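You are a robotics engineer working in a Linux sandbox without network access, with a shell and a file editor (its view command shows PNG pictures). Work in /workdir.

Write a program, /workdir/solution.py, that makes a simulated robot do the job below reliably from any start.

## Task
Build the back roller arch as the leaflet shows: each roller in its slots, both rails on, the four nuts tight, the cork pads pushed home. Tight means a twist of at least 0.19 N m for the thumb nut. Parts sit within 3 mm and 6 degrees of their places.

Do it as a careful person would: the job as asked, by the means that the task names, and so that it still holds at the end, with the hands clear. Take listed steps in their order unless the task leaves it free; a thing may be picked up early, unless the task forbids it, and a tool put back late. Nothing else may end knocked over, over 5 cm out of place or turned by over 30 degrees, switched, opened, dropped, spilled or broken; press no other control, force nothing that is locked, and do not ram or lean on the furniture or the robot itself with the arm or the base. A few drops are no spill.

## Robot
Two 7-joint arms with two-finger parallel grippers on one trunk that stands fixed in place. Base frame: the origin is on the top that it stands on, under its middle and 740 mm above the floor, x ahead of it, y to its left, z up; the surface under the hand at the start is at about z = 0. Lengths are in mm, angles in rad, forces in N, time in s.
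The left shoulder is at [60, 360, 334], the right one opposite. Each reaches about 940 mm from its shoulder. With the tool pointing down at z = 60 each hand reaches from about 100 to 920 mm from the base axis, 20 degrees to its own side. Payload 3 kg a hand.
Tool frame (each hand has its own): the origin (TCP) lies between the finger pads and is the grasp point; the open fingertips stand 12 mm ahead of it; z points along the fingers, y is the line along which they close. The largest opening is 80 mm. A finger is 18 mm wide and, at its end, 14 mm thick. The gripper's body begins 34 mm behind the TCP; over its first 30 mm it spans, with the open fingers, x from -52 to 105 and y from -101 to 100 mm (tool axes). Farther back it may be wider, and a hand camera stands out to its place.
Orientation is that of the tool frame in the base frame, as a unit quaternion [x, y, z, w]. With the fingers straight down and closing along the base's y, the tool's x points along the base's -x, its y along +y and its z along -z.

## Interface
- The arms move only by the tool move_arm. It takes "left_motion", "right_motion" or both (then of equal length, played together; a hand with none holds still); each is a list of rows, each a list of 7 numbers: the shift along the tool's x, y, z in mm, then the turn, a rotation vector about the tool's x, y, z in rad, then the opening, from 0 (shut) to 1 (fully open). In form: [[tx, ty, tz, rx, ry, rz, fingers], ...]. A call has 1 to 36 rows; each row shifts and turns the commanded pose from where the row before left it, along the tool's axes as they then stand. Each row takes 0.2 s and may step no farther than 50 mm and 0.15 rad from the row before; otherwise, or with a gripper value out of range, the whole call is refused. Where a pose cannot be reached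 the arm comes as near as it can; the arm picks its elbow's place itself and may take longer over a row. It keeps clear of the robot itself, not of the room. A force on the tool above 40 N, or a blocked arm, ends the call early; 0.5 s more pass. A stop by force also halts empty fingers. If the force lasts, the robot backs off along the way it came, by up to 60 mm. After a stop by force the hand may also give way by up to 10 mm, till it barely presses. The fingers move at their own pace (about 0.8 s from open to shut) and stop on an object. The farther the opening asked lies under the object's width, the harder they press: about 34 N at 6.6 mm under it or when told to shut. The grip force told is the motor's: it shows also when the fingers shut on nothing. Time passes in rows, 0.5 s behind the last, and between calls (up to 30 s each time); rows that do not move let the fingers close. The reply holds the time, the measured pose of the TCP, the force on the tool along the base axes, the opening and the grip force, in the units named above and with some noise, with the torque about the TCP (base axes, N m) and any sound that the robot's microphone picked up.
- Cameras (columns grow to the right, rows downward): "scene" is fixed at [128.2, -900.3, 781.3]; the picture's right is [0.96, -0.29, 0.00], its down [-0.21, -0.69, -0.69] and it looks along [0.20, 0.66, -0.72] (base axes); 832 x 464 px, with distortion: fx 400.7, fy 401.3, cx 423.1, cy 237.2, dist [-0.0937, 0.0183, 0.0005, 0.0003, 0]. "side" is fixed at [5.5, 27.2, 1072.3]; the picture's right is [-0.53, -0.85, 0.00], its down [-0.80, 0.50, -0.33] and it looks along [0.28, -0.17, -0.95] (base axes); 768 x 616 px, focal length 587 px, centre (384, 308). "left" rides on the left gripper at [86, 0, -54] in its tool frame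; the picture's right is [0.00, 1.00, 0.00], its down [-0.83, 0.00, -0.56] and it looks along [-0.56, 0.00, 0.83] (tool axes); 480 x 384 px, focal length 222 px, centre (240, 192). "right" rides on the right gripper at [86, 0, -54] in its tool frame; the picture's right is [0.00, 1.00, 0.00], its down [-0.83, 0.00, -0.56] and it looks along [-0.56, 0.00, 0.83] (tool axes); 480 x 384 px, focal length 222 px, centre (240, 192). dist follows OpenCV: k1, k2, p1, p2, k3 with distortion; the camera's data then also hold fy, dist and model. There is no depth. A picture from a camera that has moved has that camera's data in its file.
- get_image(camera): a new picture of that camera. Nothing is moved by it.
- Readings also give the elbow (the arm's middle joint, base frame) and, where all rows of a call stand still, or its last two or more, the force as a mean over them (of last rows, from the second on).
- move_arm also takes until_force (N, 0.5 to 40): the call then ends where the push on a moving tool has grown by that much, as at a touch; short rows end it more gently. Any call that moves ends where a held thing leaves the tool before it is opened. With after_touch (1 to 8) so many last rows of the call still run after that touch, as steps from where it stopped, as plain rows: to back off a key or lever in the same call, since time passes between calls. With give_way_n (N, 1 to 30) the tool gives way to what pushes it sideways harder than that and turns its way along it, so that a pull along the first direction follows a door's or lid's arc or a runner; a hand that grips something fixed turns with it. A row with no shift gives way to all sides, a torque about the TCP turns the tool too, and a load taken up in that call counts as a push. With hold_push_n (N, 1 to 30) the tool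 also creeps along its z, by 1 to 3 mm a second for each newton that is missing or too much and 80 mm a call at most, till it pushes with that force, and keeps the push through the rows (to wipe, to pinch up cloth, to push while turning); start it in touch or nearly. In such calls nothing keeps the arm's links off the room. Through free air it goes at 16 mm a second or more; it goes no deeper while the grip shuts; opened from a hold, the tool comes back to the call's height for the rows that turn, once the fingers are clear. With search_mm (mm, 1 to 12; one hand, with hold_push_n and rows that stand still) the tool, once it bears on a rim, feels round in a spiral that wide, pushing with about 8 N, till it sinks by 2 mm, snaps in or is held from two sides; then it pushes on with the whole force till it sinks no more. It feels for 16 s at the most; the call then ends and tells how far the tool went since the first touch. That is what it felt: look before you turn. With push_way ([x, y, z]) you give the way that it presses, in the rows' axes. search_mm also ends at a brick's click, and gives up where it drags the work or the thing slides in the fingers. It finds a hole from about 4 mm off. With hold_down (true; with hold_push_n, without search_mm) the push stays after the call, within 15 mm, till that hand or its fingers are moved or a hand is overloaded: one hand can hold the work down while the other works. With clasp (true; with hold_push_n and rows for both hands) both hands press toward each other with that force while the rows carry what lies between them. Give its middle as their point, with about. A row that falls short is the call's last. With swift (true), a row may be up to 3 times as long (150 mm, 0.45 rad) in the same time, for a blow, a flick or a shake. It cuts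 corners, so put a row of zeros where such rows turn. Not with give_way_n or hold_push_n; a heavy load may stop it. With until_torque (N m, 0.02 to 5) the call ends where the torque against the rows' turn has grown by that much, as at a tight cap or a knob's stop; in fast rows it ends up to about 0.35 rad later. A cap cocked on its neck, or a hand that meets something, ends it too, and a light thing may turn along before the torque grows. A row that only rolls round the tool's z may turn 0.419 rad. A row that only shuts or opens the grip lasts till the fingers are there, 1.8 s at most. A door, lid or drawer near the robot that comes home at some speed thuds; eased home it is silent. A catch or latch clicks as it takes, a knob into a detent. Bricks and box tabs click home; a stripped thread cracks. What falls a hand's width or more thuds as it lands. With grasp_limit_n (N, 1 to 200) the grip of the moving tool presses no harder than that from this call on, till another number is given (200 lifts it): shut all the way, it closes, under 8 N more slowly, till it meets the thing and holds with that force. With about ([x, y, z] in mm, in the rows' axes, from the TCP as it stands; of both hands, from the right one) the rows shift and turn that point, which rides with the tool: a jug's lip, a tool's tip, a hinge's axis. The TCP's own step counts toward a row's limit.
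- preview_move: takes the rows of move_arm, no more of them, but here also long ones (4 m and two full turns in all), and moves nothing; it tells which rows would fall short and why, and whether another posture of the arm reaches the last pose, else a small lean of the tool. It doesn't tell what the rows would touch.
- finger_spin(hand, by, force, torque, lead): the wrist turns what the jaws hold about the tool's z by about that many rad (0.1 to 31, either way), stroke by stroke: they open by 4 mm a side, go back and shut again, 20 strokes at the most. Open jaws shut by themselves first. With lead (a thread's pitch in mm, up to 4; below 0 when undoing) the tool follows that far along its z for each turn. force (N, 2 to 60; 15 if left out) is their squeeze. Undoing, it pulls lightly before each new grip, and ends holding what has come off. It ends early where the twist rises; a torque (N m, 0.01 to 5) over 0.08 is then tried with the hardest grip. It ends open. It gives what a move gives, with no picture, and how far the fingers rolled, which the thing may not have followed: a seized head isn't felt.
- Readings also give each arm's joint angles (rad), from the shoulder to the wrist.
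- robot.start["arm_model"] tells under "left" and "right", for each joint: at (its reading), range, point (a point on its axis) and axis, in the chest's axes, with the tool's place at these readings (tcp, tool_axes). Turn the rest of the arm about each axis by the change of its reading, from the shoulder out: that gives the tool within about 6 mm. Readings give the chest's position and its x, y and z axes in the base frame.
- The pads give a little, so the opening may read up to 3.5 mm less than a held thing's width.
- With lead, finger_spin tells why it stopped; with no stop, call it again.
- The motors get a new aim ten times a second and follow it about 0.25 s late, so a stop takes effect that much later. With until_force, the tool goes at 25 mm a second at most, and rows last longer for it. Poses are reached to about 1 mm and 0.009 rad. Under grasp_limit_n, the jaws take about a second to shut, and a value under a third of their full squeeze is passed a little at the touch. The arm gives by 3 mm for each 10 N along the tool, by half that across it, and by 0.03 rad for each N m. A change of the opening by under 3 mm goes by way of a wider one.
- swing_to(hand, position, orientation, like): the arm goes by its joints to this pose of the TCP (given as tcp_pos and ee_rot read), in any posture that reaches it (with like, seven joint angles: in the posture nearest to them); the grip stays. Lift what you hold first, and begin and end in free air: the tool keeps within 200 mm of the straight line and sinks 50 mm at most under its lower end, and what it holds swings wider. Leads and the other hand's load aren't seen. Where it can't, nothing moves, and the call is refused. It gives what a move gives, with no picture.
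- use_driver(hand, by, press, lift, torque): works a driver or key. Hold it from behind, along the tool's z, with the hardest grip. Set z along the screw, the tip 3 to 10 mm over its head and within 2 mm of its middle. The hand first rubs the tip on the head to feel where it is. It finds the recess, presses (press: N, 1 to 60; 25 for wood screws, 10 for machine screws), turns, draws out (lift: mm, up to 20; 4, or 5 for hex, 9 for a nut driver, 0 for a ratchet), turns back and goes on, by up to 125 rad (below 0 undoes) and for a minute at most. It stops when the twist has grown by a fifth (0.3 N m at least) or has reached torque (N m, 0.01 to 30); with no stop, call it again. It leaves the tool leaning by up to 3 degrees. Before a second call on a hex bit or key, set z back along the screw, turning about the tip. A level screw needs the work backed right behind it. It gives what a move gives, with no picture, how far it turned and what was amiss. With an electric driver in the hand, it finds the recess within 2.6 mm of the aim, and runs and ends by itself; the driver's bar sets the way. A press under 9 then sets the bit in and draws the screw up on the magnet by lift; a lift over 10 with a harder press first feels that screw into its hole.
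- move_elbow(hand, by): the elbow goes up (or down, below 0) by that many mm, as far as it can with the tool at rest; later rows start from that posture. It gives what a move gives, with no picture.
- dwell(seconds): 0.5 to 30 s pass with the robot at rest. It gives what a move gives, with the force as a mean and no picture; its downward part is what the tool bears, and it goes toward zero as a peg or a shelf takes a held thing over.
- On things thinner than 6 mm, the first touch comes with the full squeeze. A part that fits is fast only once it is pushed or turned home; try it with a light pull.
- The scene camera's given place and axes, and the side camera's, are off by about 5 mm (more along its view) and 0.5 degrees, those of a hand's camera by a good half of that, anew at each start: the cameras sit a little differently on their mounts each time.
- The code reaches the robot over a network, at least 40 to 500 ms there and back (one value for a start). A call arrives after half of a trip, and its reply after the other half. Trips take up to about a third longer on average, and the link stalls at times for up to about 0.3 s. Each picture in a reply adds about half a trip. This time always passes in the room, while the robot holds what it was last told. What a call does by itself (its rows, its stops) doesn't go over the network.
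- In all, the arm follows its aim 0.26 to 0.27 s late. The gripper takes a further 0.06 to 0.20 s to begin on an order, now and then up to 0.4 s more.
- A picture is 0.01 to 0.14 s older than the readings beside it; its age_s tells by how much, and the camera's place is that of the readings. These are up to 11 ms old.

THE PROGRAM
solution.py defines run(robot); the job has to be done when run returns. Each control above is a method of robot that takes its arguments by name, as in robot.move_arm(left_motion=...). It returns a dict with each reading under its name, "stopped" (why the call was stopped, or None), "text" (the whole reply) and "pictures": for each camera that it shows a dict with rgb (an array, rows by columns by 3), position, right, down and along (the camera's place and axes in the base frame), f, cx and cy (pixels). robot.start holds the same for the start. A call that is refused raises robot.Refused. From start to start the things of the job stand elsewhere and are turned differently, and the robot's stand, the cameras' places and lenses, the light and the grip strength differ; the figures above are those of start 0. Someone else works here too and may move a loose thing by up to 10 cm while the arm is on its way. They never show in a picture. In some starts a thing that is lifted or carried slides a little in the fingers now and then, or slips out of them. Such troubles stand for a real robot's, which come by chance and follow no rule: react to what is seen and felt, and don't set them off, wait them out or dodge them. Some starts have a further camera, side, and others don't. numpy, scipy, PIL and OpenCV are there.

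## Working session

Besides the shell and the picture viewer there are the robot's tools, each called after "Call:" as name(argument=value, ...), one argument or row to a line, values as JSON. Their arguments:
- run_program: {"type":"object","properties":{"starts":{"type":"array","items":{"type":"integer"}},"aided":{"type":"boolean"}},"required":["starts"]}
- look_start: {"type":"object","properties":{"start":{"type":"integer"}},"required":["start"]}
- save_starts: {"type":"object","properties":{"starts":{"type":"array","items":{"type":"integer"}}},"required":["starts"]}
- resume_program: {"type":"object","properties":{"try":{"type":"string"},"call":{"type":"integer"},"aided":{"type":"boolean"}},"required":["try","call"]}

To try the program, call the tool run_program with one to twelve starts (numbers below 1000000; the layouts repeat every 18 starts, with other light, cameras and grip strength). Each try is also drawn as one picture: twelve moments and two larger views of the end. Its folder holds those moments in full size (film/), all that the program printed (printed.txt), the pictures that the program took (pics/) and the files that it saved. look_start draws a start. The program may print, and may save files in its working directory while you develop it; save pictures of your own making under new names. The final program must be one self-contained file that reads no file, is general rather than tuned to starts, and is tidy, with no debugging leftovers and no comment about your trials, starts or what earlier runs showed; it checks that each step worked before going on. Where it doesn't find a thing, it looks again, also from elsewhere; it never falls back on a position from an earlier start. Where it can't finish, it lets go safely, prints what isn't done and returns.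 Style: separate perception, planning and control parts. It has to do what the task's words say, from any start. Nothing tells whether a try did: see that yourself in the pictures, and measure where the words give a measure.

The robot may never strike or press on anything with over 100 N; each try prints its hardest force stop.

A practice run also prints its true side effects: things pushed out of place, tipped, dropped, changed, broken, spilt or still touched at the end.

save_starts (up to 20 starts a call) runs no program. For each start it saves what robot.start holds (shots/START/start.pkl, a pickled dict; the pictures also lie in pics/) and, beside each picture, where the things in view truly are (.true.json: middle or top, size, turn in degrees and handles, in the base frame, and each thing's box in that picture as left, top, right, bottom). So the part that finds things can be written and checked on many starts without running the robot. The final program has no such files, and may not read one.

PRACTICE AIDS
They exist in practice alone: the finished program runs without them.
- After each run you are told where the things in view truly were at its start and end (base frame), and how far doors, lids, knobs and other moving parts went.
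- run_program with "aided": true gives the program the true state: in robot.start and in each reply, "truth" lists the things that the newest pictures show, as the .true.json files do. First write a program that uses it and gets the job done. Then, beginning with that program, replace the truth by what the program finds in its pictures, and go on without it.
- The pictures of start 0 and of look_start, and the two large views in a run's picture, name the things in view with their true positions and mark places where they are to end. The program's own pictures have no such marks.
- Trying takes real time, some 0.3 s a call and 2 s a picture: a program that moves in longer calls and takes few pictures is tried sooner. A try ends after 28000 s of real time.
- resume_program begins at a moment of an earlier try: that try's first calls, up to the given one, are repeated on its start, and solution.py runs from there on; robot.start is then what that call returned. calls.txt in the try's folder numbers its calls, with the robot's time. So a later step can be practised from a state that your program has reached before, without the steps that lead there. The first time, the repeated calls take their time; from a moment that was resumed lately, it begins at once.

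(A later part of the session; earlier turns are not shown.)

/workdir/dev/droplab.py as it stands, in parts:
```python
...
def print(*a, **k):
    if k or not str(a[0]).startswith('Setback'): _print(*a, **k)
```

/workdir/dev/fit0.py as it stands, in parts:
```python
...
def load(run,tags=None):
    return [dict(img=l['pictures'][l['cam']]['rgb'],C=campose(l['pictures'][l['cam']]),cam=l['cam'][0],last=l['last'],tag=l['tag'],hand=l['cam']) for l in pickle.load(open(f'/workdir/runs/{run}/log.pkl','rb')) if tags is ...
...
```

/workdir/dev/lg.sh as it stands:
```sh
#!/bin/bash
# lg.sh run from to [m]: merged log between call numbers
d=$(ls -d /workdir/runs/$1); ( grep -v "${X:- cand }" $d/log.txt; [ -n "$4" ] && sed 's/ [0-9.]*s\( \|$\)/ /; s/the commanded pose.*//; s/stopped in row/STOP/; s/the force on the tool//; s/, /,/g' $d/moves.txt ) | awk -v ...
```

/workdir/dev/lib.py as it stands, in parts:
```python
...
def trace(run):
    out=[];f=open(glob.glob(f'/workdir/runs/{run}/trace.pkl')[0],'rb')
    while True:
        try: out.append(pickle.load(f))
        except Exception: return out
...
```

Call:
run_program(
  starts=[126,127,128,129,130,131,132,133,134,135,136,137],
  aided=true,
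)

```text
start 126: the program ran to its end; ended at 1518 s after 830 calls; force stops 0; side effects: none; picture: runs/031_start126/film.png
truly, at the start (base frame, mm): arch frame middle [348.0, -170.0, 37.0], turned -88.0 degrees; smooth roller middle [275.0, 159.0, 24.0], turned -90.0 degrees; ridged roller middle [275.0, 215.0, 24.0], turned -90.0 degrees; ball roller middle [275.0, -463.0, 24.0], turned -94.0 degrees; ridged roller middle [272.0, -518.0, 24.0], turned -94.0 degrees; ball roller middle [275.0, 103.0, 24.0], turned -90.0 degrees; ridged roller middle [265.0, -630.0, 24.0], turned -94.0 degrees; smooth roller middle [228.0, -224.0, 18.0], turned 175.0 degrees; curved rail middle [134.0, -98.0, 26.0], turned -91.0 degrees; cork pad middle [347.0, 288.0, 14.0], turned 86.0 degrees; curved rail middle [465.0, -180.0, 26.0], turned -90.0 degrees; cork pad middle [449.0, 217.0, 14.0], turned 26.0 degrees; thumb nut middle [421.0, -448.0, 8.0], turned 95.0 degrees; thumb nut middle [433.0, -521.0, 8.0], turned 73.0 degrees; thumb nut middle [598.0, -417.0, 8.0], turned -152.0 degrees; thumb nut middle [487.0, -432.0, 8.0], turned -139.0 degrees
truly, at the end (base frame, mm): arch frame middle [349.0, -171.0, 37.0], turned -88.0 degrees; smooth roller middle [345.0, -51.0, 37.0], turned -88.0 degrees; ridged roller middle [347.0, -91.0, 54.0], turned 92.0 degrees; ball roller middle [351.0, -210.0, 65.0], turned 92.0 degrees; ridged roller middle [352.0, -250.0, 54.0], turned -88.0 degrees; ball roller middle [349.0, -131.0, 64.0], turned -88.0 degrees; ridged roller middle [348.0, -171.0, 68.0], turned -88.0 degrees; smooth roller middle [353.0, -290.0, 37.0], turned 92.0 degrees; curved rail middle [415.0, -169.0, 56.0], turned -88.0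 degrees; cork pad middle [354.0, -337.0, 40.0], turned -88.0 degrees; curved rail middle [283.0, -173.0, 56.0], turned -88.0 degrees; cork pad middle [344.0, -4.0, 40.0], turned -88.0 degrees; thumb nut middle [278.0, -6.0, 44.0], turned -159.0 degrees; thumb nut middle [419.0, -335.0, 44.0], turned -40.0 degrees; thumb nut middle [287.0, -338.0, 44.0], turned -11.0 degrees; thumb nut middle [410.0, -3.0, 44.0], turned -89.0 degrees
Setback: something has been moved.
The arch is built.

start 127: the program ran to its end; ended at 1664 s after 909 calls; force stops 0; side effects: none; picture: runs/031_start127/film.png
truly, at the start (base frame, mm): arch frame middle [350.0, -178.0, 37.0], turned -93.0 degrees; smooth roller middle [279.0, 110.0, 24.0], turned -83.0 degrees; ridged roller middle [273.0, 166.0, 24.0], turned -83.0 degrees; ball roller middle [295.0, -421.0, 24.0], turned -90.0 degrees; ridged roller middle [295.0, -477.0, 24.0], turned -90.0 degrees; ball roller middle [590.0, 174.0, 17.0], turned -16.0 degrees; ridged roller middle [295.0, -589.0, 24.0], turned -90.0 degrees; smooth roller middle [290.0, -681.0, 18.0], turned 116.0 degrees; curved rail middle [119.0, -40.0, 26.0], turned 76.0 degrees; cork pad middle [472.0, 126.0, 14.0], turned -116.0 degrees; curved rail middle [478.0, -166.0, 26.0], turned -93.0 degrees; cork pad middle [466.0, 242.0, 14.0], turned -87.0 degrees; thumb nut middle [439.0, -544.0, 8.0], turned -71.0 degrees; thumb nut middle [158.0, -288.0, 8.0], turned -61.0 degrees; thumb nut middle [411.0, -437.0, 8.0], turned -47.0 degrees; thumb nut middle [592.0, -462.0, 8.0], turned 164.0 degrees
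truly, at the end (base frame, mm): arch frame middle [348.0, -177.0, 37.0], turned -93.0 degrees; smooth roller middle [342.0, -297.0, 37.0], turned -93.0 degrees; ridged roller middle [353.0, -98.0, 54.0], turned -93.0 degrees; ball roller middle [346.0, -218.0, 65.0], turned -93.0 degrees; ridged roller middle [344.0, -258.0, 54.0], turned -93.0 degrees; ball roller middle [350.0, -137.0, 64.0], turned 87.0 degrees; ridged roller middle [348.0, -178.0, 68.0], turned 87.0 degrees; smooth roller middle [354.0, -58.0, 37.0], turned -93.0 degrees; curved rail middle [414.0, -181.0, 56.0], turned 87.0 degrees; cork pad middle [356.0, -11.0, 40.0], turned 87.0 degrees; curved rail middle [282.0, -175.0, 56.0], turned -93.0 degrees; cork pad middle [340.0, -344.0, 40.0], turned -93.0 degrees; thumb nut middle [422.0, -15.0, 44.0], turned -6.0 degrees; thumb nut middle [274.0, -340.0, 44.0], turned 139.0 degrees; thumb nut middle [290.0, -8.0, 44.0], turned 50.0 degrees; thumb nut middle [406.0, -346.0, 44.0], turned 120.0 degrees
Setback: a rail slipped out of the fingers.
The arch is built.

start 128: the program ran to its end; ended at 1407 s after 791 calls; force stops 1, the hardest at 40 N; side effects: none; picture: runs/031_start128/film.png
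truly, at the start (base frame, mm): arch frame middle [326.0, 21.0, 37.0], turned -92.0 degrees; smooth roller middle [319.0, 313.0, 24.0], turned -91.0 degrees; ridged roller middle [339.0, 454.0, 18.0], turned 125.0 degrees; ball roller middle [273.0, -205.0, 24.0], turned -88.0 degrees; ridged roller middle [276.0, -261.0, 24.0], turned -88.0 degrees; ball roller middle [319.0, 256.0, 24.0], turned -91.0 degrees; ridged roller middle [408.0, -419.0, 18.0], turned 38.0 degrees; smooth roller middle [132.0, 80.0, 18.0], turned -161.0 degrees; curved rail middle [218.0, 20.0, 26.0], turned -90.0 degrees; cork pad middle [512.0, 323.0, 14.0], turned -67.0 degrees; curved rail middle [462.0, 30.0, 26.0], turned -96.0 degrees; cork pad middle [482.0, 420.0, 14.0], turned -64.0 degrees; thumb nut middle [394.0, -269.0, 8.0], turned 128.0 degrees; thumb nut middle [531.0, -332.0, 8.0], turned 150.0 degrees; thumb nut middle [463.0, -209.0, 8.0], turned 51.0 degrees; thumb nut middle [551.0, -252.0, 8.0], turned -22.0 degrees
truly, at the end (base frame, mm): arch frame middle [326.0, 20.0, 37.0], turned -92.0 degrees; smooth roller middle [330.0, 140.0, 37.0], turned -92.0 degrees; ridged roller middle [328.0, 100.0, 54.0], turned -92.0 degrees; ball roller middle [324.0, -20.0, 64.0], turned -92.0 degrees; ridged roller middle [326.0, 20.0, 68.0], turned -92.0 degrees; ball roller middle [327.0, 60.0, 64.0], turned -92.0 degrees; ridged roller middle [323.0, -60.0, 54.0], turned -92.0 degrees; smooth roller middle [322.0, -100.0, 37.0], turned -92.0 degrees; curved rail middle [392.0, 17.0, 56.0], turned 88.0 degrees; cork pad middle [331.0, 187.0, 40.0], turned 89.0 degrees; curved rail middle [259.0, 21.0, 56.0], turned -92.0 degrees; cork pad middle [320.0, -147.0, 40.0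], turned 88.0 degrees; thumb nut middle [386.0, -148.0, 44.0], turned -134.0 degrees; thumb nut middle [397.0, 183.0, 44.0], turned -144.0 degrees; thumb nut middle [265.0, 188.0, 44.0], turned 116.0 degrees; thumb nut middle [254.0, -144.0, 44.0], turned -1.0 degrees
Setback: something has been moved.
Setback: a rail would not go onto its seat.
Setback: a cork pad could not be gripped.
The arch is built.

start 129: the program ran to its end; ended at 1485 s after 844 calls; force stops 1, the hardest at 40 N; side effects: none; picture: runs/031_start129/film.png
truly, at the start (base frame, mm): arch frame middle [326.0, -182.0, 37.0], turned -89.0 degrees; smooth roller middle [356.0, 134.0, 18.0], turned -169.0 degrees; ridged roller middle [286.0, 237.0, 18.0], turned -4.0 degrees; ball roller middle [270.0, -404.0, 24.0], turned -90.0 degrees; ridged roller middle [270.0, -460.0, 24.0], turned -90.0 degrees; ball roller middle [182.0, 59.0, 24.0], turned -90.0 degrees; ridged roller middle [270.0, -572.0, 24.0], turned -90.0 degrees; smooth roller middle [334.0, -634.0, 18.0], turned -89.0 degrees; curved rail middle [198.0, -176.0, 26.0], turned -86.0 degrees; cork pad middle [452.0, 49.0, 14.0], turned -86.0 degrees; curved rail middle [471.0, -205.0, 26.0], turned -93.0 degrees; cork pad middle [465.0, 167.0, 14.0], turned -167.0 degrees; thumb nut middle [423.0, -452.0, 8.0], turned 81.0 degrees; thumb nut middle [589.0, -459.0, 8.0], turned 3.0 degrees; thumb nut middle [416.0, -506.0, 8.0], turned 86.0 degrees; thumb nut middle [598.0, -406.0, 8.0], turned 29.0 degrees
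truly, at the end (base frame, mm): arch frame middle [325.0, -183.0, 37.0], turned -90.0 degrees; smooth roller middle [327.0, -303.0, 37.0], turned 90.0 degrees; ridged roller middle [326.0, -183.0, 68.0], turned 90.0 degrees; ball roller middle [325.0, -222.0, 64.0], turned 90.0 degrees; ridged roller middle [327.0, -263.0, 54.0], turned -90.0 degrees; ball roller middle [326.0, -143.0, 64.0], turned 90.0 degrees; ridged roller middle [325.0, -103.0, 54.0], turned -90.0 degrees; smooth roller middle [324.0, -63.0, 37.0], turned 90.0 degrees; curved rail middle [391.0, -182.0, 56.0], turned 90.0 degrees; cork pad middle [326.0, -350.0, 40.0], turned 90.0 degrees; curved rail middle [259.0, -184.0, 56.0], turned -90.0 degrees; cork pad middle [324.0, -17.0, 40.0], turned -90.0 degrees; thumb nut middle [258.0, -18.0, 44.0], turned 51.0 degrees; thumb nut middle [390.0, -17.0, 44.0], turned -48.0 degrees; thumb nut middle [392.0, -349.0, 44.0], turned -25.0 degrees; thumb nut middle [260.0, -350.0, 44.0], turned -171.0 degrees
Setback: the frame or the part in the fingers has shifted.
Setback: the frame or the part in the fingers has shifted.
Setback: a cork pad slipped out of the fingers.
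The arch is built.

start 130: the program ran to its end; ended at 1619 s after 840 calls; force stops 0; side effects: none; picture: runs/031_start130/film.png
truly, at the start (base frame, mm): arch frame middle [351.0, -95.0, 37.0], turned -94.0 degrees; smooth roller middle [328.0, 261.0, 24.0], turned -85.0 degrees; ridged roller middle [323.0, 316.0, 24.0], turned -85.0 degrees; ball roller middle [295.0, -321.0, 24.0], turned -90.0 degrees; ridged roller middle [295.0, -377.0, 24.0], turned -90.0 degrees; ball roller middle [332.0, 204.0, 24.0], turned -85.0 degrees; ridged roller middle [225.0, -579.0, 18.0], turned 148.0 degrees; smooth roller middle [565.0, -486.0, 18.0], turned -2.0 degrees; curved rail middle [214.0, -67.0, 26.0], turned -86.0 degrees; cork pad middle [455.0, 329.0, 14.0], turned 174.0 degrees; curved rail middle [480.0, -66.0, 26.0], turned -91.0 degrees; cork pad middle [545.0, 297.0, 14.0], turned -36.0 degrees; thumb nut middle [444.0, -406.0, 8.0], turned -94.0 degrees; thumb nut middle [615.0, -352.0, 8.0], turned -27.0 degrees; thumb nut middle [147.0, -267.0, 8.0], turned 87.0 degrees; thumb nut middle [421.0, -343.0, 8.0], turned 108.0 degrees
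truly, at the end (base frame, mm): arch frame middle [350.0, -96.0, 37.0], turned -94.0 degrees; smooth roller middle [341.0, -215.0, 37.0], turned 86.0 degrees; ridged roller middle [344.0, -175.0, 54.0], turned -94.0 degrees; ball roller middle [354.0, -57.0, 64.0], turned -94.0 degrees; ridged roller middle [357.0, -16.0, 54.0], turned -94.0 degrees; ball roller middle [347.0, -137.0, 64.0], turned -94.0 degrees; ridged roller middle [350.0, -96.0, 68.0], turned -94.0 degrees; smooth roller middle [360.0, 23.0, 37.0], turned -94.0 degrees; curved rail middle [284.0, -92.0, 56.0], turned -94.0 degrees; cork pad middle [338.0, -262.0, 40.0], turned -94.0 degrees; curved rail middle [416.0, -100.0, 56.0], turned 86.0 degrees; cork pad middle [363.0, 71.0, 40.0], turned 86.0 degrees; thumb nut middle [404.0, -267.0, 44.0], turned -29.0 degrees; thumb nut middle [297.0, 75.0, 44.0], turned -90.0 degrees; thumb nut middle [272.0, -257.0, 44.0], turned 11.0 degrees; thumb nut middle [429.0, 65.0, 44.0], turned -137.0 degrees
Setback: a ball roller slipped out of the fingers.
Setback: a smooth roller slipped out of the fingers.
The arch is built.

start 131: the program ran to its end; ended at 1680 s after 983 calls; force stops 0; side effects: none; picture: runs/031_start131/film.png
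truly, at the start (base frame, mm): arch frame middle [355.0, -179.0, 37.0], turned -91.0 degrees; smooth roller middle [315.0, 262.0, 18.0], turned 74.0 degrees; ridged roller middle [140.0, 43.0, 18.0], turned -11.0 degrees; ball roller middle [306.0, -413.0, 24.0], turned -95.0 degrees; ridged roller middle [301.0, -469.0, 24.0], turned -95.0 degrees; ball roller middle [547.0, 251.0, 17.0], turned -90.0 degrees; ridged roller middle [396.0, -684.0, 18.0], turned 53.0 degrees; smooth roller middle [296.0, -524.0, 24.0], turned -95.0 degrees; curved rail middle [221.0, -158.0, 26.0], turned -90.0 degrees; cork pad middle [451.0, 81.0, 14.0], turned -106.0 degrees; curved rail middle [489.0, -176.0, 26.0], turned -91.0 degrees; cork pad middle [477.0, 175.0, 14.0], turned -97.0 degrees; thumb nut middle [474.0, -566.0, 8.0], turned -17.0 degrees; thumb nut middle [508.0, -436.0, 8.0], turned 90.0 degrees; thumb nut middle [424.0, -426.0, 8.0], turned 60.0 degrees; thumb nut middle [442.0, -510.0, 8.0], turned -64.0 degrees
truly, at the end (base frame, mm): arch frame middle [355.0, -178.0, 37.0], turned -91.0 degrees; smooth roller middle [357.0, -58.0, 37.0], turned -91.0 degrees; ridged roller middle [355.0, -98.0, 54.0], turned -91.0 degrees; ball roller middle [355.0, -139.0, 64.0], turned -91.0 degrees; ridged roller middle [354.0, -258.0, 54.0], turned -91.0 degrees; ball roller middle [354.0, -219.0, 64.0], turned -91.0 degrees; ridged roller middle [355.0, -178.0, 68.0], turned -91.0 degrees; smooth roller middle [354.0, -298.0, 37.0], turned -91.0 degrees; curved rail middle [289.0, -178.0, 56.0], turned -91.0 degrees; cork pad middle [353.0, -345.0, 40.0], turned 89.0 degrees; curved rail middle [421.0, -179.0, 56.0], turned -91.0 degrees; cork pad middle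 [357.0, -11.0, 40.0], turned 89.0 degrees; thumb nut middle [286.0, -343.0, 44.0], turned -44.0 degrees; thumb nut middle [291.0, -11.0, 44.0], turned 60.0 degrees; thumb nut middle [423.0, -13.0, 44.0], turned 160.0 degrees; thumb nut middle [418.0, -345.0, 44.0], turned 5.0 degrees
Setback: a ball roller slipped out of the fingers.
Setback: a rail slipped out of the fingers.
Setback: a thumb nut slipped out of the fingers.
The arch is built.

start 132: the program ran to its end; ended at 1756 s after 948 calls; force stops 0; side effects: none; picture: runs/031_start132/film.png
truly, at the start (base frame, mm): arch frame middle [326.0, -287.0, 37.0], turned -89.0 degrees; smooth roller middle [290.0, 40.0, 24.0], turned -90.0 degrees; ridged roller middle [305.0, 130.0, 18.0], turned 138.0 degrees; ball roller middle [289.0, -517.0, 24.0], turned -91.0 degrees; ridged roller middle [288.0, -572.0, 24.0], turned -91.0 degrees; ball roller middle [56.0, -129.0, 17.0], turned 2.0 degrees; ridged roller middle [386.0, -782.0, 18.0], turned -29.0 degrees; smooth roller middle [288.0, -628.0, 24.0], turned -91.0 degrees; curved rail middle [195.0, -276.0, 26.0], turned -82.0 degrees; cork pad middle [435.0, -36.0, 14.0], turned 119.0 degrees; curved rail middle [432.0, -315.0, 26.0], turned -91.0 degrees; cork pad middle [589.0, 91.0, 14.0], turned -87.0 degrees; thumb nut middle [492.0, -613.0, 8.0], turned -161.0 degrees; thumb nut middle [111.0, -488.0, 8.0], turned 74.0 degrees; thumb nut middle [491.0, -550.0, 8.0], turned 40.0 degrees; thumb nut middle [438.0, -633.0, 8.0], turned -13.0 degrees
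truly, at the end (base frame, mm): arch frame middle [324.0, -288.0, 37.0], turned -89.0 degrees; smooth roller middle [323.0, -168.0, 37.0], turned -89.0 degrees; ridged roller middle [325.0, -287.0, 68.0], turned -89.0 degrees; ball roller middle [325.0, -328.0, 64.0], turned -89.0 degrees; ridged roller middle [325.0, -367.0, 54.0], turned -89.0 degrees; ball roller middle [324.0, -247.0, 64.0], turned 91.0 degrees; ridged roller middle [323.0, -208.0, 54.0], turned -89.0 degrees; smooth roller middle [326.0, -407.0, 37.0], turned -89.0 degrees; curved rail middle [391.0, -287.0, 56.0], turned -89.0 degrees; cork pad middle [322.0, -121.0, 40.0], turned 91.0 degrees; curved rail middle [258.0, -289.0, 56.0], turned -89.0 degrees; cork pad middle [326.0, -455.0, 40.0], turned -89.0 degrees; thumb nut middle [392.0, -453.0, 44.0], turned 106.0 degrees; thumb nut middle [260.0, -454.0, 44.0], turned -7.0 degrees; thumb nut middle [388.0, -121.0, 44.0], turned 97.0 degrees; thumb nut middle [256.0, -122.0, 44.0], turned 91.0 degrees
The arch is built.

start 133: the program ran to its end; ended at 1631 s after 738 calls; force stops 0; side effects: none; picture: runs/031_start133/film.png
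truly, at the start (base frame, mm): arch frame middle [350.0, -174.0, 37.0], turned -89.0 degrees; smooth roller middle [290.0, 108.0, 24.0], turned -87.0 degrees; ridged roller middle [287.0, 164.0, 24.0], turned -87.0 degrees; ball roller middle [260.0, -411.0, 24.0], turned -83.0 degrees; ridged roller middle [267.0, -466.0, 24.0], turned -83.0 degrees; ball roller middle [294.0, 52.0, 24.0], turned -87.0 degrees; ridged roller middle [305.0, -688.0, 18.0], turned -180.0 degrees; smooth roller middle [501.0, -637.0, 18.0], turned 121.0 degrees; curved rail middle [213.0, -173.0, 26.0], turned -90.0 degrees; cork pad middle [329.0, 249.0, 14.0], turned -133.0 degrees; curved rail middle [465.0, -180.0, 26.0], turned -90.0 degrees; cork pad middle [574.0, 196.0, 14.0], turned -178.0 degrees; thumb nut middle [163.0, -239.0, 8.0], turned 150.0 degrees; thumb nut middle [617.0, -443.0, 8.0], turned -113.0 degrees; thumb nut middle [405.0, -409.0, 8.0], turned -39.0 degrees; thumb nut middle [563.0, -502.0, 8.0], turned -48.0 degrees
truly, at the end (base frame, mm): arch frame middle [349.0, -174.0, 37.0], turned -89.0 degrees; smooth roller middle [352.0, -294.0, 37.0], turned -89.0 degrees; ridged roller middle [349.0, -95.0, 54.0], turned 91.0 degrees; ball roller middle [351.0, -215.0, 64.0], turned -89.0 degrees; ridged roller middle [352.0, -254.0, 54.0], turned 91.0 degrees; ball roller middle [349.0, -135.0, 64.0], turned -89.0 degrees; ridged roller middle [350.0, -174.0, 68.0], turned -89.0 degrees; smooth roller middle [347.0, -55.0, 37.0], turned -89.0 degrees; curved rail middle [416.0, -174.0, 56.0], turned 91.0 degrees; cork pad middle [352.0, -341.0, 40.0], turned -89.0 degrees; curved rail middle [284.0, -175.0, 56.0], turned -89.0 degrees; cork pad middle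 [347.0, -8.0, 40.0], turned 91.0 degrees; thumb nut middle [286.0, -341.0, 44.0], turned -178.0 degrees; thumb nut middle [281.0, -9.0, 44.0], turned 28.0 degrees; thumb nut middle [418.0, -339.0, 44.0], turned 106.0 degrees; thumb nut middle [413.0, -7.0, 44.0], turned 10.0 degrees
Setback: something has been moved.
The arch is built.

start 134: the program ran to its end; ended at 1484 s after 721 calls; force stops 0; side effects: none; picture: runs/031_start134/film.png
truly, at the start (base frame, mm): arch frame middle [349.0, -179.0, 37.0], turned -88.0 degrees; smooth roller middle [285.0, 107.0, 24.0], turned -91.0 degrees; ridged roller middle [286.0, 163.0, 24.0], turned -91.0 degrees; ball roller middle [300.0, -416.0, 24.0], turned -93.0 degrees; ridged roller middle [297.0, -471.0, 24.0], turned -93.0 degrees; ball roller middle [119.0, -154.0, 17.0], turned 9.0 degrees; ridged roller middle [343.0, -674.0, 18.0], turned 120.0 degrees; smooth roller middle [294.0, -527.0, 24.0], turned -93.0 degrees; curved rail middle [231.0, -191.0, 26.0], turned -88.0 degrees; cork pad middle [295.0, 270.0, 14.0], turned 66.0 degrees; curved rail middle [465.0, -180.0, 26.0], turned -90.0 degrees; cork pad middle [475.0, 120.0, 14.0], turned 162.0 degrees; thumb nut middle [638.0, -461.0, 8.0], turned -154.0 degrees; thumb nut middle [558.0, -479.0, 8.0], turned 31.0 degrees; thumb nut middle [495.0, -478.0, 8.0], turned 8.0 degrees; thumb nut middle [430.0, -411.0, 8.0], turned -88.0 degrees
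truly, at the end (base frame, mm): arch frame middle [349.0, -179.0, 37.0], turned -88.0 degrees; smooth roller middle [345.0, -60.0, 37.0], turned 92.0 degrees; ridged roller middle [346.0, -100.0, 54.0], turned 92.0 degrees; ball roller middle [350.0, -220.0, 64.0], turned -88.0 degrees; ridged roller middle [351.0, -259.0, 54.0], turned -88.0 degrees; ball roller middle [348.0, -139.0, 65.0], turned -88.0 degrees; ridged roller middle [349.0, -179.0, 68.0], turned 92.0 degrees; smooth roller middle [352.0, -299.0, 37.0], turned -88.0 degrees; curved rail middle [415.0, -178.0, 56.0], turned 92.0 degrees; cork pad middle [353.0, -346.0, 40.0], turned 92.0 degrees; curved rail middle [283.0, -182.0, 56.0], turned -88.0 degrees; cork pad middle [344.0, -13.0, 40.0], turned -88.0 degrees; thumb nut middle [287.0, -347.0, 44.0], turned 54.0 degrees; thumb nut middle [278.0, -15.0, 44.0], turned 29.0 degrees; thumb nut middle [410.0, -12.0, 44.0], turned 64.0 degrees; thumb nut middle [419.0, -343.0, 44.0], turned 53.0 degrees
The arch is built.

start 135: the program ran to its end; ended at 1725 s after 987 calls; force stops 0; side effects: none; picture: runs/031_start135/film.png
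truly, at the start (base frame, mm): arch frame middle [364.0, -160.0, 37.0], turned -90.0 degrees; smooth roller middle [295.0, 120.0, 24.0], turned -90.0 degrees; ridged roller middle [293.0, 237.0, 18.0], turned -100.0 degrees; ball roller middle [298.0, -407.0, 24.0], turned -92.0 degrees; ridged roller middle [296.0, -462.0, 24.0], turned -92.0 degrees; ball roller middle [295.0, 64.0, 24.0], turned -90.0 degrees; ridged roller middle [248.0, -684.0, 18.0], turned 36.0 degrees; smooth roller middle [294.0, -518.0, 24.0], turned -92.0 degrees; curved rail middle [184.0, -245.0, 26.0], turned -90.0 degrees; cork pad middle [523.0, 75.0, 14.0], turned -88.0 degrees; curved rail middle [473.0, -180.0, 26.0], turned -89.0 degrees; cork pad middle [609.0, 166.0, 14.0], turned -106.0 degrees; thumb nut middle [419.0, -434.0, 8.0], turned -154.0 degrees; thumb nut middle [587.0, -448.0, 8.0], turned 112.0 degrees; thumb nut middle [497.0, -581.0, 8.0], turned 15.0 degrees; thumb nut middle [408.0, -519.0, 8.0], turned 71.0 degrees
truly, at the end (base frame, mm): arch frame middle [363.0, -159.0, 37.0], turned -90.0 degrees; smooth roller middle [363.0, -39.0, 37.0], turned -90.0 degrees; ridged roller middle [363.0, -78.0, 54.0], turned -90.0 degrees; ball roller middle [363.0, -199.0, 64.0], turned -90.0 degrees; ridged roller middle [363.0, -158.0, 68.0], turned 90.0 degrees; ball roller middle [364.0, -120.0, 64.0], turned -90.0 degrees; ridged roller middle [363.0, -239.0, 54.0], turned 90.0 degrees; smooth roller middle [363.0, -278.0, 37.0], turned -90.0 degrees; curved rail middle [430.0, -159.0, 56.0], turned -90.0 degrees; cork pad middle [364.0, 8.0, 40.0], turned 90.0 degrees; curved rail middle [298.0, -159.0, 56.0], turned -90.0 degrees; cork pad middle [363.0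, -326.0, 40.0], turned 90.0 degrees; thumb nut middle [298.0, 7.0, 44.0], turned -56.0 degrees; thumb nut middle [429.0, -325.0, 44.0], turned -95.0 degrees; thumb nut middle [430.0, 7.0, 44.0], turned 71.0 degrees; thumb nut middle [297.0, -325.0, 44.0], turned 56.0 degrees
Setback: a thumb nut slipped out of the fingers.
Setback: a thumb nut slipped out of the fingers.
The arch is built.

start 136: the program ran to its end; ended at 1885 s after 983 calls; force stops 0; side effects: none; picture: runs/031_start136/film.png
truly, at the start (base frame, mm): arch frame middle [328.0, -157.0, 37.0], turned -90.0 degrees; smooth roller middle [303.0, 130.0, 24.0], turned -92.0 degrees; ridged roller middle [330.0, 284.0, 18.0], turned -93.0 degrees; ball roller middle [310.0, -429.0, 24.0], turned -88.0 degrees; ridged roller middle [312.0, -485.0, 24.0], turned -88.0 degrees; ball roller middle [145.0, 26.0, 17.0], turned 177.0 degrees; ridged roller middle [317.0, -597.0, 24.0], turned -88.0 degrees; smooth roller middle [437.0, -679.0, 18.0], turned 83.0 degrees; curved rail middle [220.0, -180.0, 26.0], turned -89.0 degrees; cork pad middle [426.0, 162.0, 14.0], turned -175.0 degrees; curved rail middle [473.0, -182.0, 26.0], turned -90.0 degrees; cork pad middle [551.0, 100.0, 14.0], turned 85.0 degrees; thumb nut middle [617.0, -449.0, 8.0], turned -165.0 degrees; thumb nut middle [84.0, -475.0, 8.0], turned -131.0 degrees; thumb nut middle [418.0, -376.0, 8.0], turned -176.0 degrees; thumb nut middle [461.0, -468.0, 8.0], turned 25.0 degrees
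truly, at the end (base frame, mm): arch frame middle [327.0, -157.0, 37.0], turned -90.0 degrees; smooth roller middle [328.0, -277.0, 37.0], turned 90.0 degrees; ridged roller middle [328.0, -78.0, 54.0], turned -90.0 degrees; ball roller middle [327.0, -117.0, 65.0], turned 90.0 degrees; ridged roller middle [328.0, -237.0, 54.0], turned -90.0 degrees; ball roller middle [327.0, -197.0, 64.0], turned -90.0 degrees; ridged roller middle [328.0, -157.0, 68.0], turned -90.0 degrees; smooth roller middle [328.0, -37.0, 37.0], turned -90.0 degrees; curved rail middle [393.0, -157.0, 56.0], turned 90.0 degrees; cork pad middle [327.0, -324.0, 40.0], turned -90.0 degrees; curved rail middle [262.0, -157.0, 56.0], turned -90.0 degrees; cork pad middle [327.0, 10.0, 40.0], turned -90.0 degrees; thumb nut middle [393.0, -323.0, 44.0], turned 91.0 degrees; thumb nut middle [261.0, -323.0, 44.0], turned 71.0 degrees; thumb nut middle [261.0, 9.0, 44.0], turned -59.0 degrees; thumb nut middle [393.0, 9.0, 44.0], turned 94.0 degrees
Setback: something has been moved.
The arch is built.

start 137: the program ran to its end; ended at 1492 s after 827 calls; force stops 1, the hardest at 40 N; side effects: none; picture: runs/031_start137/film.png
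truly, at the start (base frame, mm): arch frame middle [356.0, -357.0, 37.0], turned -90.0 degrees; smooth roller middle [326.0, -71.0, 24.0], turned -90.0 degrees; ridged roller middle [326.0, -15.0, 24.0], turned -90.0 degrees; ball roller middle [224.0, -614.0, 24.0], turned -88.0 degrees; ridged roller middle [225.0, -669.0, 24.0], turned -88.0 degrees; ball roller middle [326.0, -128.0, 24.0], turned -90.0 degrees; ridged roller middle [301.0, -885.0, 18.0], turned -77.0 degrees; smooth roller middle [461.0, -736.0, 18.0], turned 2.0 degrees; curved rail middle [189.0, -342.0, 26.0], turned -85.0 degrees; cork pad middle [356.0, 67.0, 14.0], turned -138.0 degrees; curved rail middle [458.0, -430.0, 26.0], turned -90.0 degrees; cork pad middle [517.0, -81.0, 14.0], turned -116.0 degrees; thumb nut middle [388.0, -615.0, 8.0], turned -157.0 degrees; thumb nut middle [405.0, -667.0, 8.0], turned -37.0 degrees; thumb nut middle [163.0, -563.0, 8.0], turned 179.0 degrees; thumb nut middle [617.0, -639.0, 8.0], turned 97.0 degrees
truly, at the end (base frame, mm): arch frame middle [355.0, -357.0, 37.0], turned -90.0 degrees; smooth roller middle [354.0, -237.0, 37.0], turned 90.0 degrees; ridged roller middle [355.0, -357.0, 68.0], turned 90.0 degrees; ball roller middle [356.0, -397.0, 64.0], turned -90.0 degrees; ridged roller middle [355.0, -436.0, 54.0], turned 90.0 degrees; ball roller middle [355.0, -317.0, 64.0], turned -90.0 degrees; ridged roller middle [355.0, -277.0, 54.0], turned -90.0 degrees; smooth roller middle [355.0, -476.0, 37.0], turned 90.0 degrees; curved rail middle [421.0, -357.0, 56.0], turned -90.0 degrees; cork pad middle [355.0, -524.0, 40.0], turned -90.0 degrees; curved rail middle [289.0, -357.0, 56.0], turned -90.0 degrees; cork pad middle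 [355.0, -190.0, 40.0], turned 90.0 degrees; thumb nut middle [421.0, -191.0, 44.0], turned 146.0 degrees; thumb nut middle [422.0, -523.0, 44.0], turned -154.0 degrees; thumb nut middle [290.0, -523.0, 44.0], turned 67.0 degrees; long roller rest middle [226.0, -698.0, 16.0], turned -88.0 degrees
The arch is built.
```

```bash
cd /workdir; grep -E "screwed|seat error|ERR" runs/031_start137/log.txt | grep -A3 screwed | cut -c1-200 | tail -20; for s in 128 129 137; do echo == $s; grep -iE "40 N|force limit|above|overload" runs/031_start$s/moves.txt | cut -c1-330; done
```

```text
844 #474   screwed 40.00 [-2 2.60] True True 44.7
849 #478   fit frame<356.1 -356.9 -0.0|-89.8 -0.0 -0.0> moved [0.23 0.09] sup 0.69 col 0.89 spr 0.36 ERR [0.1 0.1 1.4] yaw 0.2 tilt 0
849 #478   fit thumb nut<421.4 -190.8 37.0|-89.8 0.4 -0.3> moved [0.20 0.46] sup 0.69 col 0.80 spr 1.21 ERR [-0.6  0.1  0.5] yaw 0.0 tilt 0
849 #478   seat error [0.20 0.46]
--
984 #545   screwed 40.00 [-3.40 0.60] True True 45.3
988 #549   fit frame<355.9 -358.1 -0.0|-89.8 -0.0 -0.0> moved [1.00 0.09] sup 0.69 col 1.00 spr 0.34 ERR [-0.1 -0.1  1.4] yaw 0.2 tilt 0
988 #549   fit thumb nut<421.9 -524.1 38.0|-89.8 0.8 0.1> moved [1.13 0.81] sup 0.66 col 0.95 spr 1.25 ERR [-0.1 -1.2  1.5] yaw 0.0 tilt 0
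988 #549   seat error [1.13 0.81]
--
1161 #641   screwed 40.00 [-1.80 3.00] True True 44.8
1165 #645   fit frame<355.3 -357.5 -0.0|-89.8 -0.0 -0.0> moved [0.59 0.30] sup 0.79 col 0.80 spr 0.21 ERR [ 0.3 -0.5  1.4] yaw 0.2 tilt 0
1165 #645   fit thumb nut<288.8 -191.9 37.0|-89.8 0.2 0.3> moved [0.25 0.34] sup 0.68 col 0.89 spr 1.24 ERR [-0.3 -0.9  0.5] yaw 0.0 tilt 0
1165 #645   seat error [0.25 0.34]
--
1338 #732   screwed 40.00 [-3.20 0.80] True True 45.0
1342 #736   fit frame<355.3 -356.9 -0.0|-89.8 -0.0 -0.0> moved [0.35 0.04] sup 0.82 col 0.02 spr 0.27 ERR [0.3 0.1 1.4] yaw 0.2 tilt 0
1342 #736   fit thumb nut<289.2 -522.9 38.1|-89.8 -0.2 1.8> moved [1.30 1.86] sup 0.78 col 0.98 spr 1.20 ERR [-1.1  0.1  1.6] yaw 0.0 tilt 0
1342 #736   seat error [1.30 1.86]
== 128
1157 #642 move_ l 5 <461.9 409.3 35.2|26.3 0.0 0.4> F [0.5, 0.1, 0.5] M [0.04, -0.02, -0.05] gap 45.5 0.7s stopped in row 5 (left hand): the force on the tool passed its limit at 40 N (the readings are from after the stop); the commanded
== 129
889 #510 move_ r 1 <257.7 -18.9 57.1|-23.8 0.0 0.1> F [-0.3, 0.4, 0.5] M [-0.01, 0.02, 0.01] gap 33.5 1.0s stopped in row 1 (right hand): the force on the tool passed its limit at 40 N (the readings are from after the stop); the commande
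== 137
1292 #709 move_ r 1 <290.0 -525.3 57.1|-165.9 -0.2 0.4> F [0.0, -0.2, 2.0] M [0.02, -0.03, 0.0] gap 37.0 1.6s stopped in row 1 (right hand): the force on the tool passed its limit at 40 N (the readings are from after the stop); the commande
```

View /workdir/runs/031_start137/film.png

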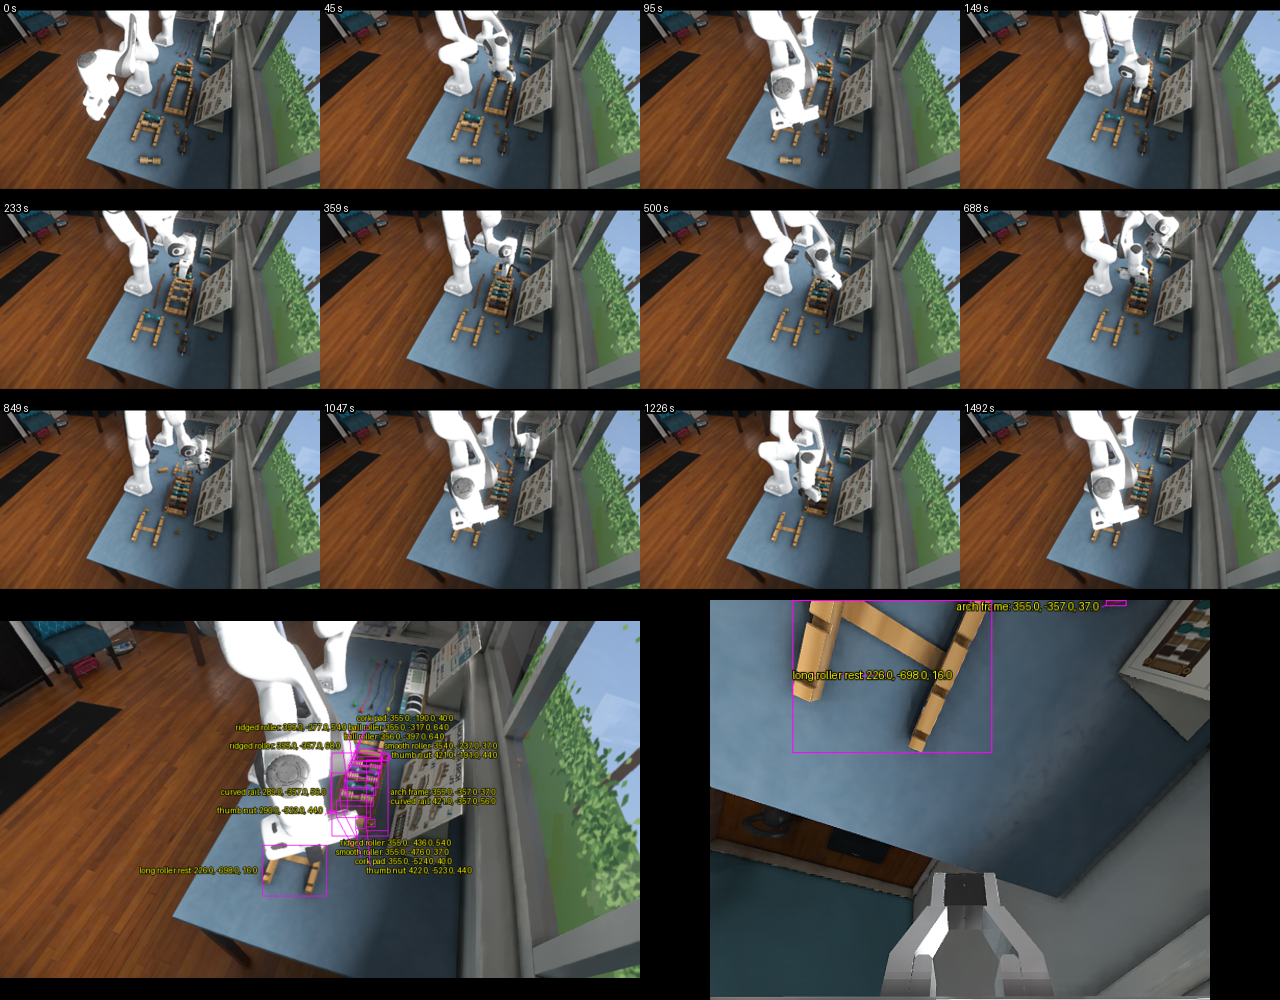

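```bash
cd /workdir && dev/lg.sh "031_start128" 632 650 m | cut -c1-230; echo; dev/lg.sh "031_start129" 504 513 m | cut -c1-200;  echo; dev/lg.sh "031_start137" 703 712 m | cut -c1-200
```

```text
#632 move_ l 1 <255.1 -144.2 57.1|-111.2 0.2 -0.1> F [0.3,-0.4,0.0] M [0.01,-0.04,0.02] gap 33.5 
#633 move_ l 7 <254.8 -143.6 117.9|-111.2 0.2 -0.1> F [0.7,-0.7,-0.3] M [-0.02,0.02,0.01] gap 33.5 
#634 move_ l 1 <254.7 -143.8 117.8|-111.2 0.2 -0.1> F [-0.5,0.4,0.0] M [0.0,-0.02,0.0] gap 33.5 
#635 fit frame<325.6 19.4 -0.0|88.1> [0.56 0.15] sup 0.66 s 0.63 ERR [-0.4 -0.6 1.4]
#635 fit nut<254.2 -144.0 37.7|88.1 1.2 -0.6> [0.80 1.32] sup 0.64 s 1.16 ERR [0.2 0.2 1.2]
#635 seat error [0.80 1.32]
#635 PLAN pad<482.5 419.5 -0.0|26.3> left <461.0 408.8 13.5|26.3> -> aside <426.0 -210.0 16.5|0.0> 12.48
#636 move_ l 1 <254.7 -143.8 117.8|-111.2 0.2 -0.1> F [0.7,-0.7,0.9] M [-0.05,0.0,-0.05] gap 45.5 
#637 swing l 0 <387.1 -28.8 215.1|-76.9 0.0 -0.3> F [-1.2,-0.5,0.5] M [0.02,0.01,0.02] gap 45.5 
#638 swing l 0 <461.0 409.5 73.4|26.5 0.1 0.0> F [-0.6,0.2,0.4] M [0.03,0.04,0.01] gap 45.5 
#639 move_ l 1 <461.3 409.1 73.5|26.3 0.1 0.1> F [-0.3,-0.3,-0.3] M [-0.01,-0.02,-0.03] gap 45.5 
#640 fit pad<482.9 420.3 -0.0|26.2> [0.97 0.06] sup 0.88 s 0.21 ERR [0.9 0.3 0.1]
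#641 move_ l 2 <461.6 410.0 57.9|26.3 0.1 0.1> F [0.5,-0.5,0.0] M [-0.01,-0.01,0.03] gap 45.5 
#642 move_ l 5 <461.9 409.3 35.2|26.3 0.0 0.4> F [0.5,0.1,0.5] M [0.04,-0.02,-0.05] gap 45.5 STOP 5 (left hand): passed its limit at 40 N (the readings are from after the
#643 move_ l 7 <461.7 409.8 95.9|26.3 0.1 0.1> F [0.1,-0.3,0.4] M [0.02,-0.02,0.02] gap 45.5 
#643 lost pad<482.9 420.3 -0.0|26.2>
#643 SETBACK a pad could not be gripped
#644 swing l 0 <421.7 385.5 171.2|30.2 -16.0 -0.0> F [0.0,-0.2,0.1] M [0.0,-0.02,0.0] gap 45.5 
#645 move_ l 1 <421.9 385.5 171.1|30.1 -16.0 -0.0> F [0.4,0.0,-0.3] M [0.03,0.02,-0.02] gap 45.5 
#647 swing l 0 <470.8 372.6 221.0|-15.7 2.8 11.1> F [0.0,0.7,-0.4] M [-0.01,-0.02,0.0] gap 45.5 
#648 swing l 0 <511.2 371.8 175.4|-60.2 24.1 0.1> F [0.2,-0.2,0.1] M [-0.01,0.0,-0.02] gap 45.5 
#649 move_ l 1 <511.1 371.8 175.6|-60.0 24.1 0.1> F [-0.2,-0.2,0.4] M [-0.03,0.0,-0.01] gap 45.5 
#650 fit pad<512.3 322.8 0.0|22.6> [0.24 0.10] sup 0.78 s 0.21 ERR [ 0.3 -0.2 0.2]
#650 trace pad [479.14 420.64 14.15] 0.89
#650 trace pad [544.54 494.22 17.1 ] 0.39

#504 move_ r 1 <257.7 -17.8 57.5|-154.5 0.1 0.2> F [0.3,-1.4,0.0] M [0.01,0.03,-0.01] gap 24.6 
#505 move_ r 16 <258.3 -18.0 57.2|-24.0 0.1 -0.0> F [2.0,-3.2,0.4] M [-0.05,0.01,-0.04] gap 24.6 
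#506 move_ r 1 <257.8 -17.0 57.1|-23.5 0.1 -0.0> F [-0.2,0.4,0.1] M [0.05,-0.05,0.03] gap 33.8 
#507 move_ r 15 <257.4 -17.8 58.2|-154.3 0.1 0.1> F [0.6,0.7,1.0] M [0.04,0.0,-0.01] gap 33.8 
#508 move_ r 1 <257.6 -18.0 58.3|-154.3 0.1 0.1> F [1.5,-2.1,0.7] M [0.0,0.01,0.0] gap 24.8 
#509 move_ r 16 <258.1 -18.1 57.6|-23.8 0.0 0.2> F [2.2,2.9,0.4] M [-0.04,0.02,-0.01] gap 24.8 
#510 move_ r 1 <257.7 -18.9 57.1|-23.8 0.0 0.1> F [-0.3,0.4,0.5] M [-0.01,0.02,0.01] gap 33.5 STOP 1 (right hand): passed its limit at 40 N (the readings are from after t
#511 move_ r 15 <258.1 -16.8 57.8|-154.6 0.2 -0.2> F [-0.5,0.6,-0.1] M [0.02,0.0,-0.02] gap 34.5 
#512 move_ r 1 <258.1 -17.7 58.1|-154.7 0.1 0.0> F [1.9,-2.2,0.8] M [-0.08,-0.04,0.05] gap 24.6 
#513 move_ r 16 <257.6 -17.7 57.4|-24.0 -0.1 0.0> F [-0.4,0.7,0.1] M [-0.01,0.05,-0.01] gap 24.6 

#703 move_ r 1 <289.8 -522.8 58.0|63.9 0.1 0.1> F [0.1,0.1,-0.3] M [0.01,0.0,-0.05] gap 24.5 
#704 move_ r 16 <288.9 -523.6 57.2|-165.7 -0.1 -0.0> F [-3.3,-2.0,0.4] M [-0.01,0.01,0.01] gap 24.5 
#705 move_ r 1 <290.2 -523.9 57.2|-165.4 -0.1 -0.1> F [0.4,-0.2,0.2] M [-0.01,0.02,0.01] gap 33.5 
#706 move_ r 15 <289.1 -522.7 57.1|63.9 0.1 0.1> F [0.1,-0.4,-0.3] M [0.02,0.02,0.01] gap 33.5 
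#707 move_ r 1 <289.5 -522.8 57.1|63.9 0.1 0.1> F [0.7,0.0,0.6] M [-0.02,-0.02,0.0] gap 24.7 
#708 move_ r 16 <289.3 -523.5 56.2|-165.6 -0.3 0.2> F [0.0,-4.3,0.0] M [0.0,-0.02,-0.04] gap 24.7 
#709 move_ r 1 <290.0 -525.3 57.1|-165.9 -0.2 0.4> F [0.0,-0.2,2.0] M [0.02,-0.03,0.0] gap 37.0 STOP 1 (right hand): passed its limit at 40 N (the readings are from after
#710 move_ r 15 <289.7 -522.6 57.8|63.3 0.1 0.2> F [0.2,-0.6,-0.3] M [-0.01,-0.02,0.02] gap 34.5 
#711 move_ r 1 <289.9 -522.6 57.8|63.3 0.1 0.2> F [0.6,-1.1,0.4] M [-0.01,0.03,0.01] gap 24.8 
#712 move_ r 16 <288.6 -523.1 57.3|-166.1> F [-1.4,-2.1,0.8] M [0.02,-0.05,0.0] gap 24.8 
```

```bash
cd /workdir && cat dev/pics.py; grep "#642" runs/031_start128/moves.txt | cut -c1-600; ls runs/031_start128 runs/031_start128/film; python3 - <<'EOF'
import pickle
f=open('runs/031_start128/trace.pkl','rb')
for i in range(643):
    r=pickle.load(f)
print(r[1]); print([l for l in r[2]['text'].split('\n') if not l.startswith('truth')][:3])
EOF
```

```text
from lib import *
T=trace(sys.argv[1]);cs=[int(a) for a in sys.argv[2:]];sh=shots(T);ims=[];lab=[]
for c in cs:
    s,p,l,i=min(sh,key=lambda x:abs(x[3]-c));ims.append(p['rgb'][...,::-1].copy());lab.append(s[0]+str(i))
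mont(ims,'/workdir/tmp/m.png',min(3,len(ims)) if len(ims)!=4 else 2,1.0 if len(ims)>2 else 1.4,lab)
1157 #642 move_ l 5 <461.9 409.3 35.2|26.3 0.0 0.4> F [0.5, 0.1, 0.5] M [0.04, -0.02, -0.05] gap 45.5 0.7s stopped in row 5 (left hand): the force on the tool passed its limit at 40 N (the readings are from after the stop); the commanded
runs/031_start128:
calls.txt
film
film.png
log.txt
moves.txt
pics
printed.txt
scenes.pkl
solution.py
trace.pkl

runs/031_start128/film:
00_0s.png
01_48s.png
02_96s.png
03_161s.png
04_227s.png
05_350s.png
06_485s.png
07_708s.png
08_828s.png
09_1023s.png
10_1195s.png
11_1407s.png
{'left_motion': [[0.0, 0.0, 5.0, -0.0, 0.0, 0.0, 0.575], [0.0, 0.0, 5.0, -0.0, 0.0, 0.0, 0.575], [0.0, 0.0, 5.0, -0.0, 0.0, 0.0, 0.575], [0.0, 0.0, 5.0, -0.0, 0.0, 0.0, 0.575], [0.0, 0.0, 5.0, -0.0, 0.0, -0.0, 0.575]], 'until_force': 4}
['t: 1157.2', 'left_tcp_pos: [461.9, 409.3, 35.2]', 'left_ee_rot: [-0.228, 0.974, 0.003, -0.001]']
```

```bash
cd /workdir/dev && python3 pics.py 031_start128 640 646 650 && python3 - <<'EOF'
import pickle
f=open('/workdir/runs/031_start128/trace.pkl','rb')
for i in range(643):
    r=pickle.load(f)
    if i in (641,642): print(r[2]['left_joint angles'], r[2]['left_elbow'])
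print([l for l in r[2]['text'].split('\n') if l.startswith('stopped')])
EOF
```

```text
[-0.054, 0.234, -0.056, 2.69, 0.058, 0.22, 0.297] [214.0, 371.6, 622.3]
[-0.054, 0.314, -0.049, 2.67, 0.066, 0.159, 0.293] [237.5, 374.4, 608.8]
['stopped in row 5 (left hand): the force on the tool passed its limit at 40 N (the readings are from after the stop); the commanded pose is now the measured one']
```

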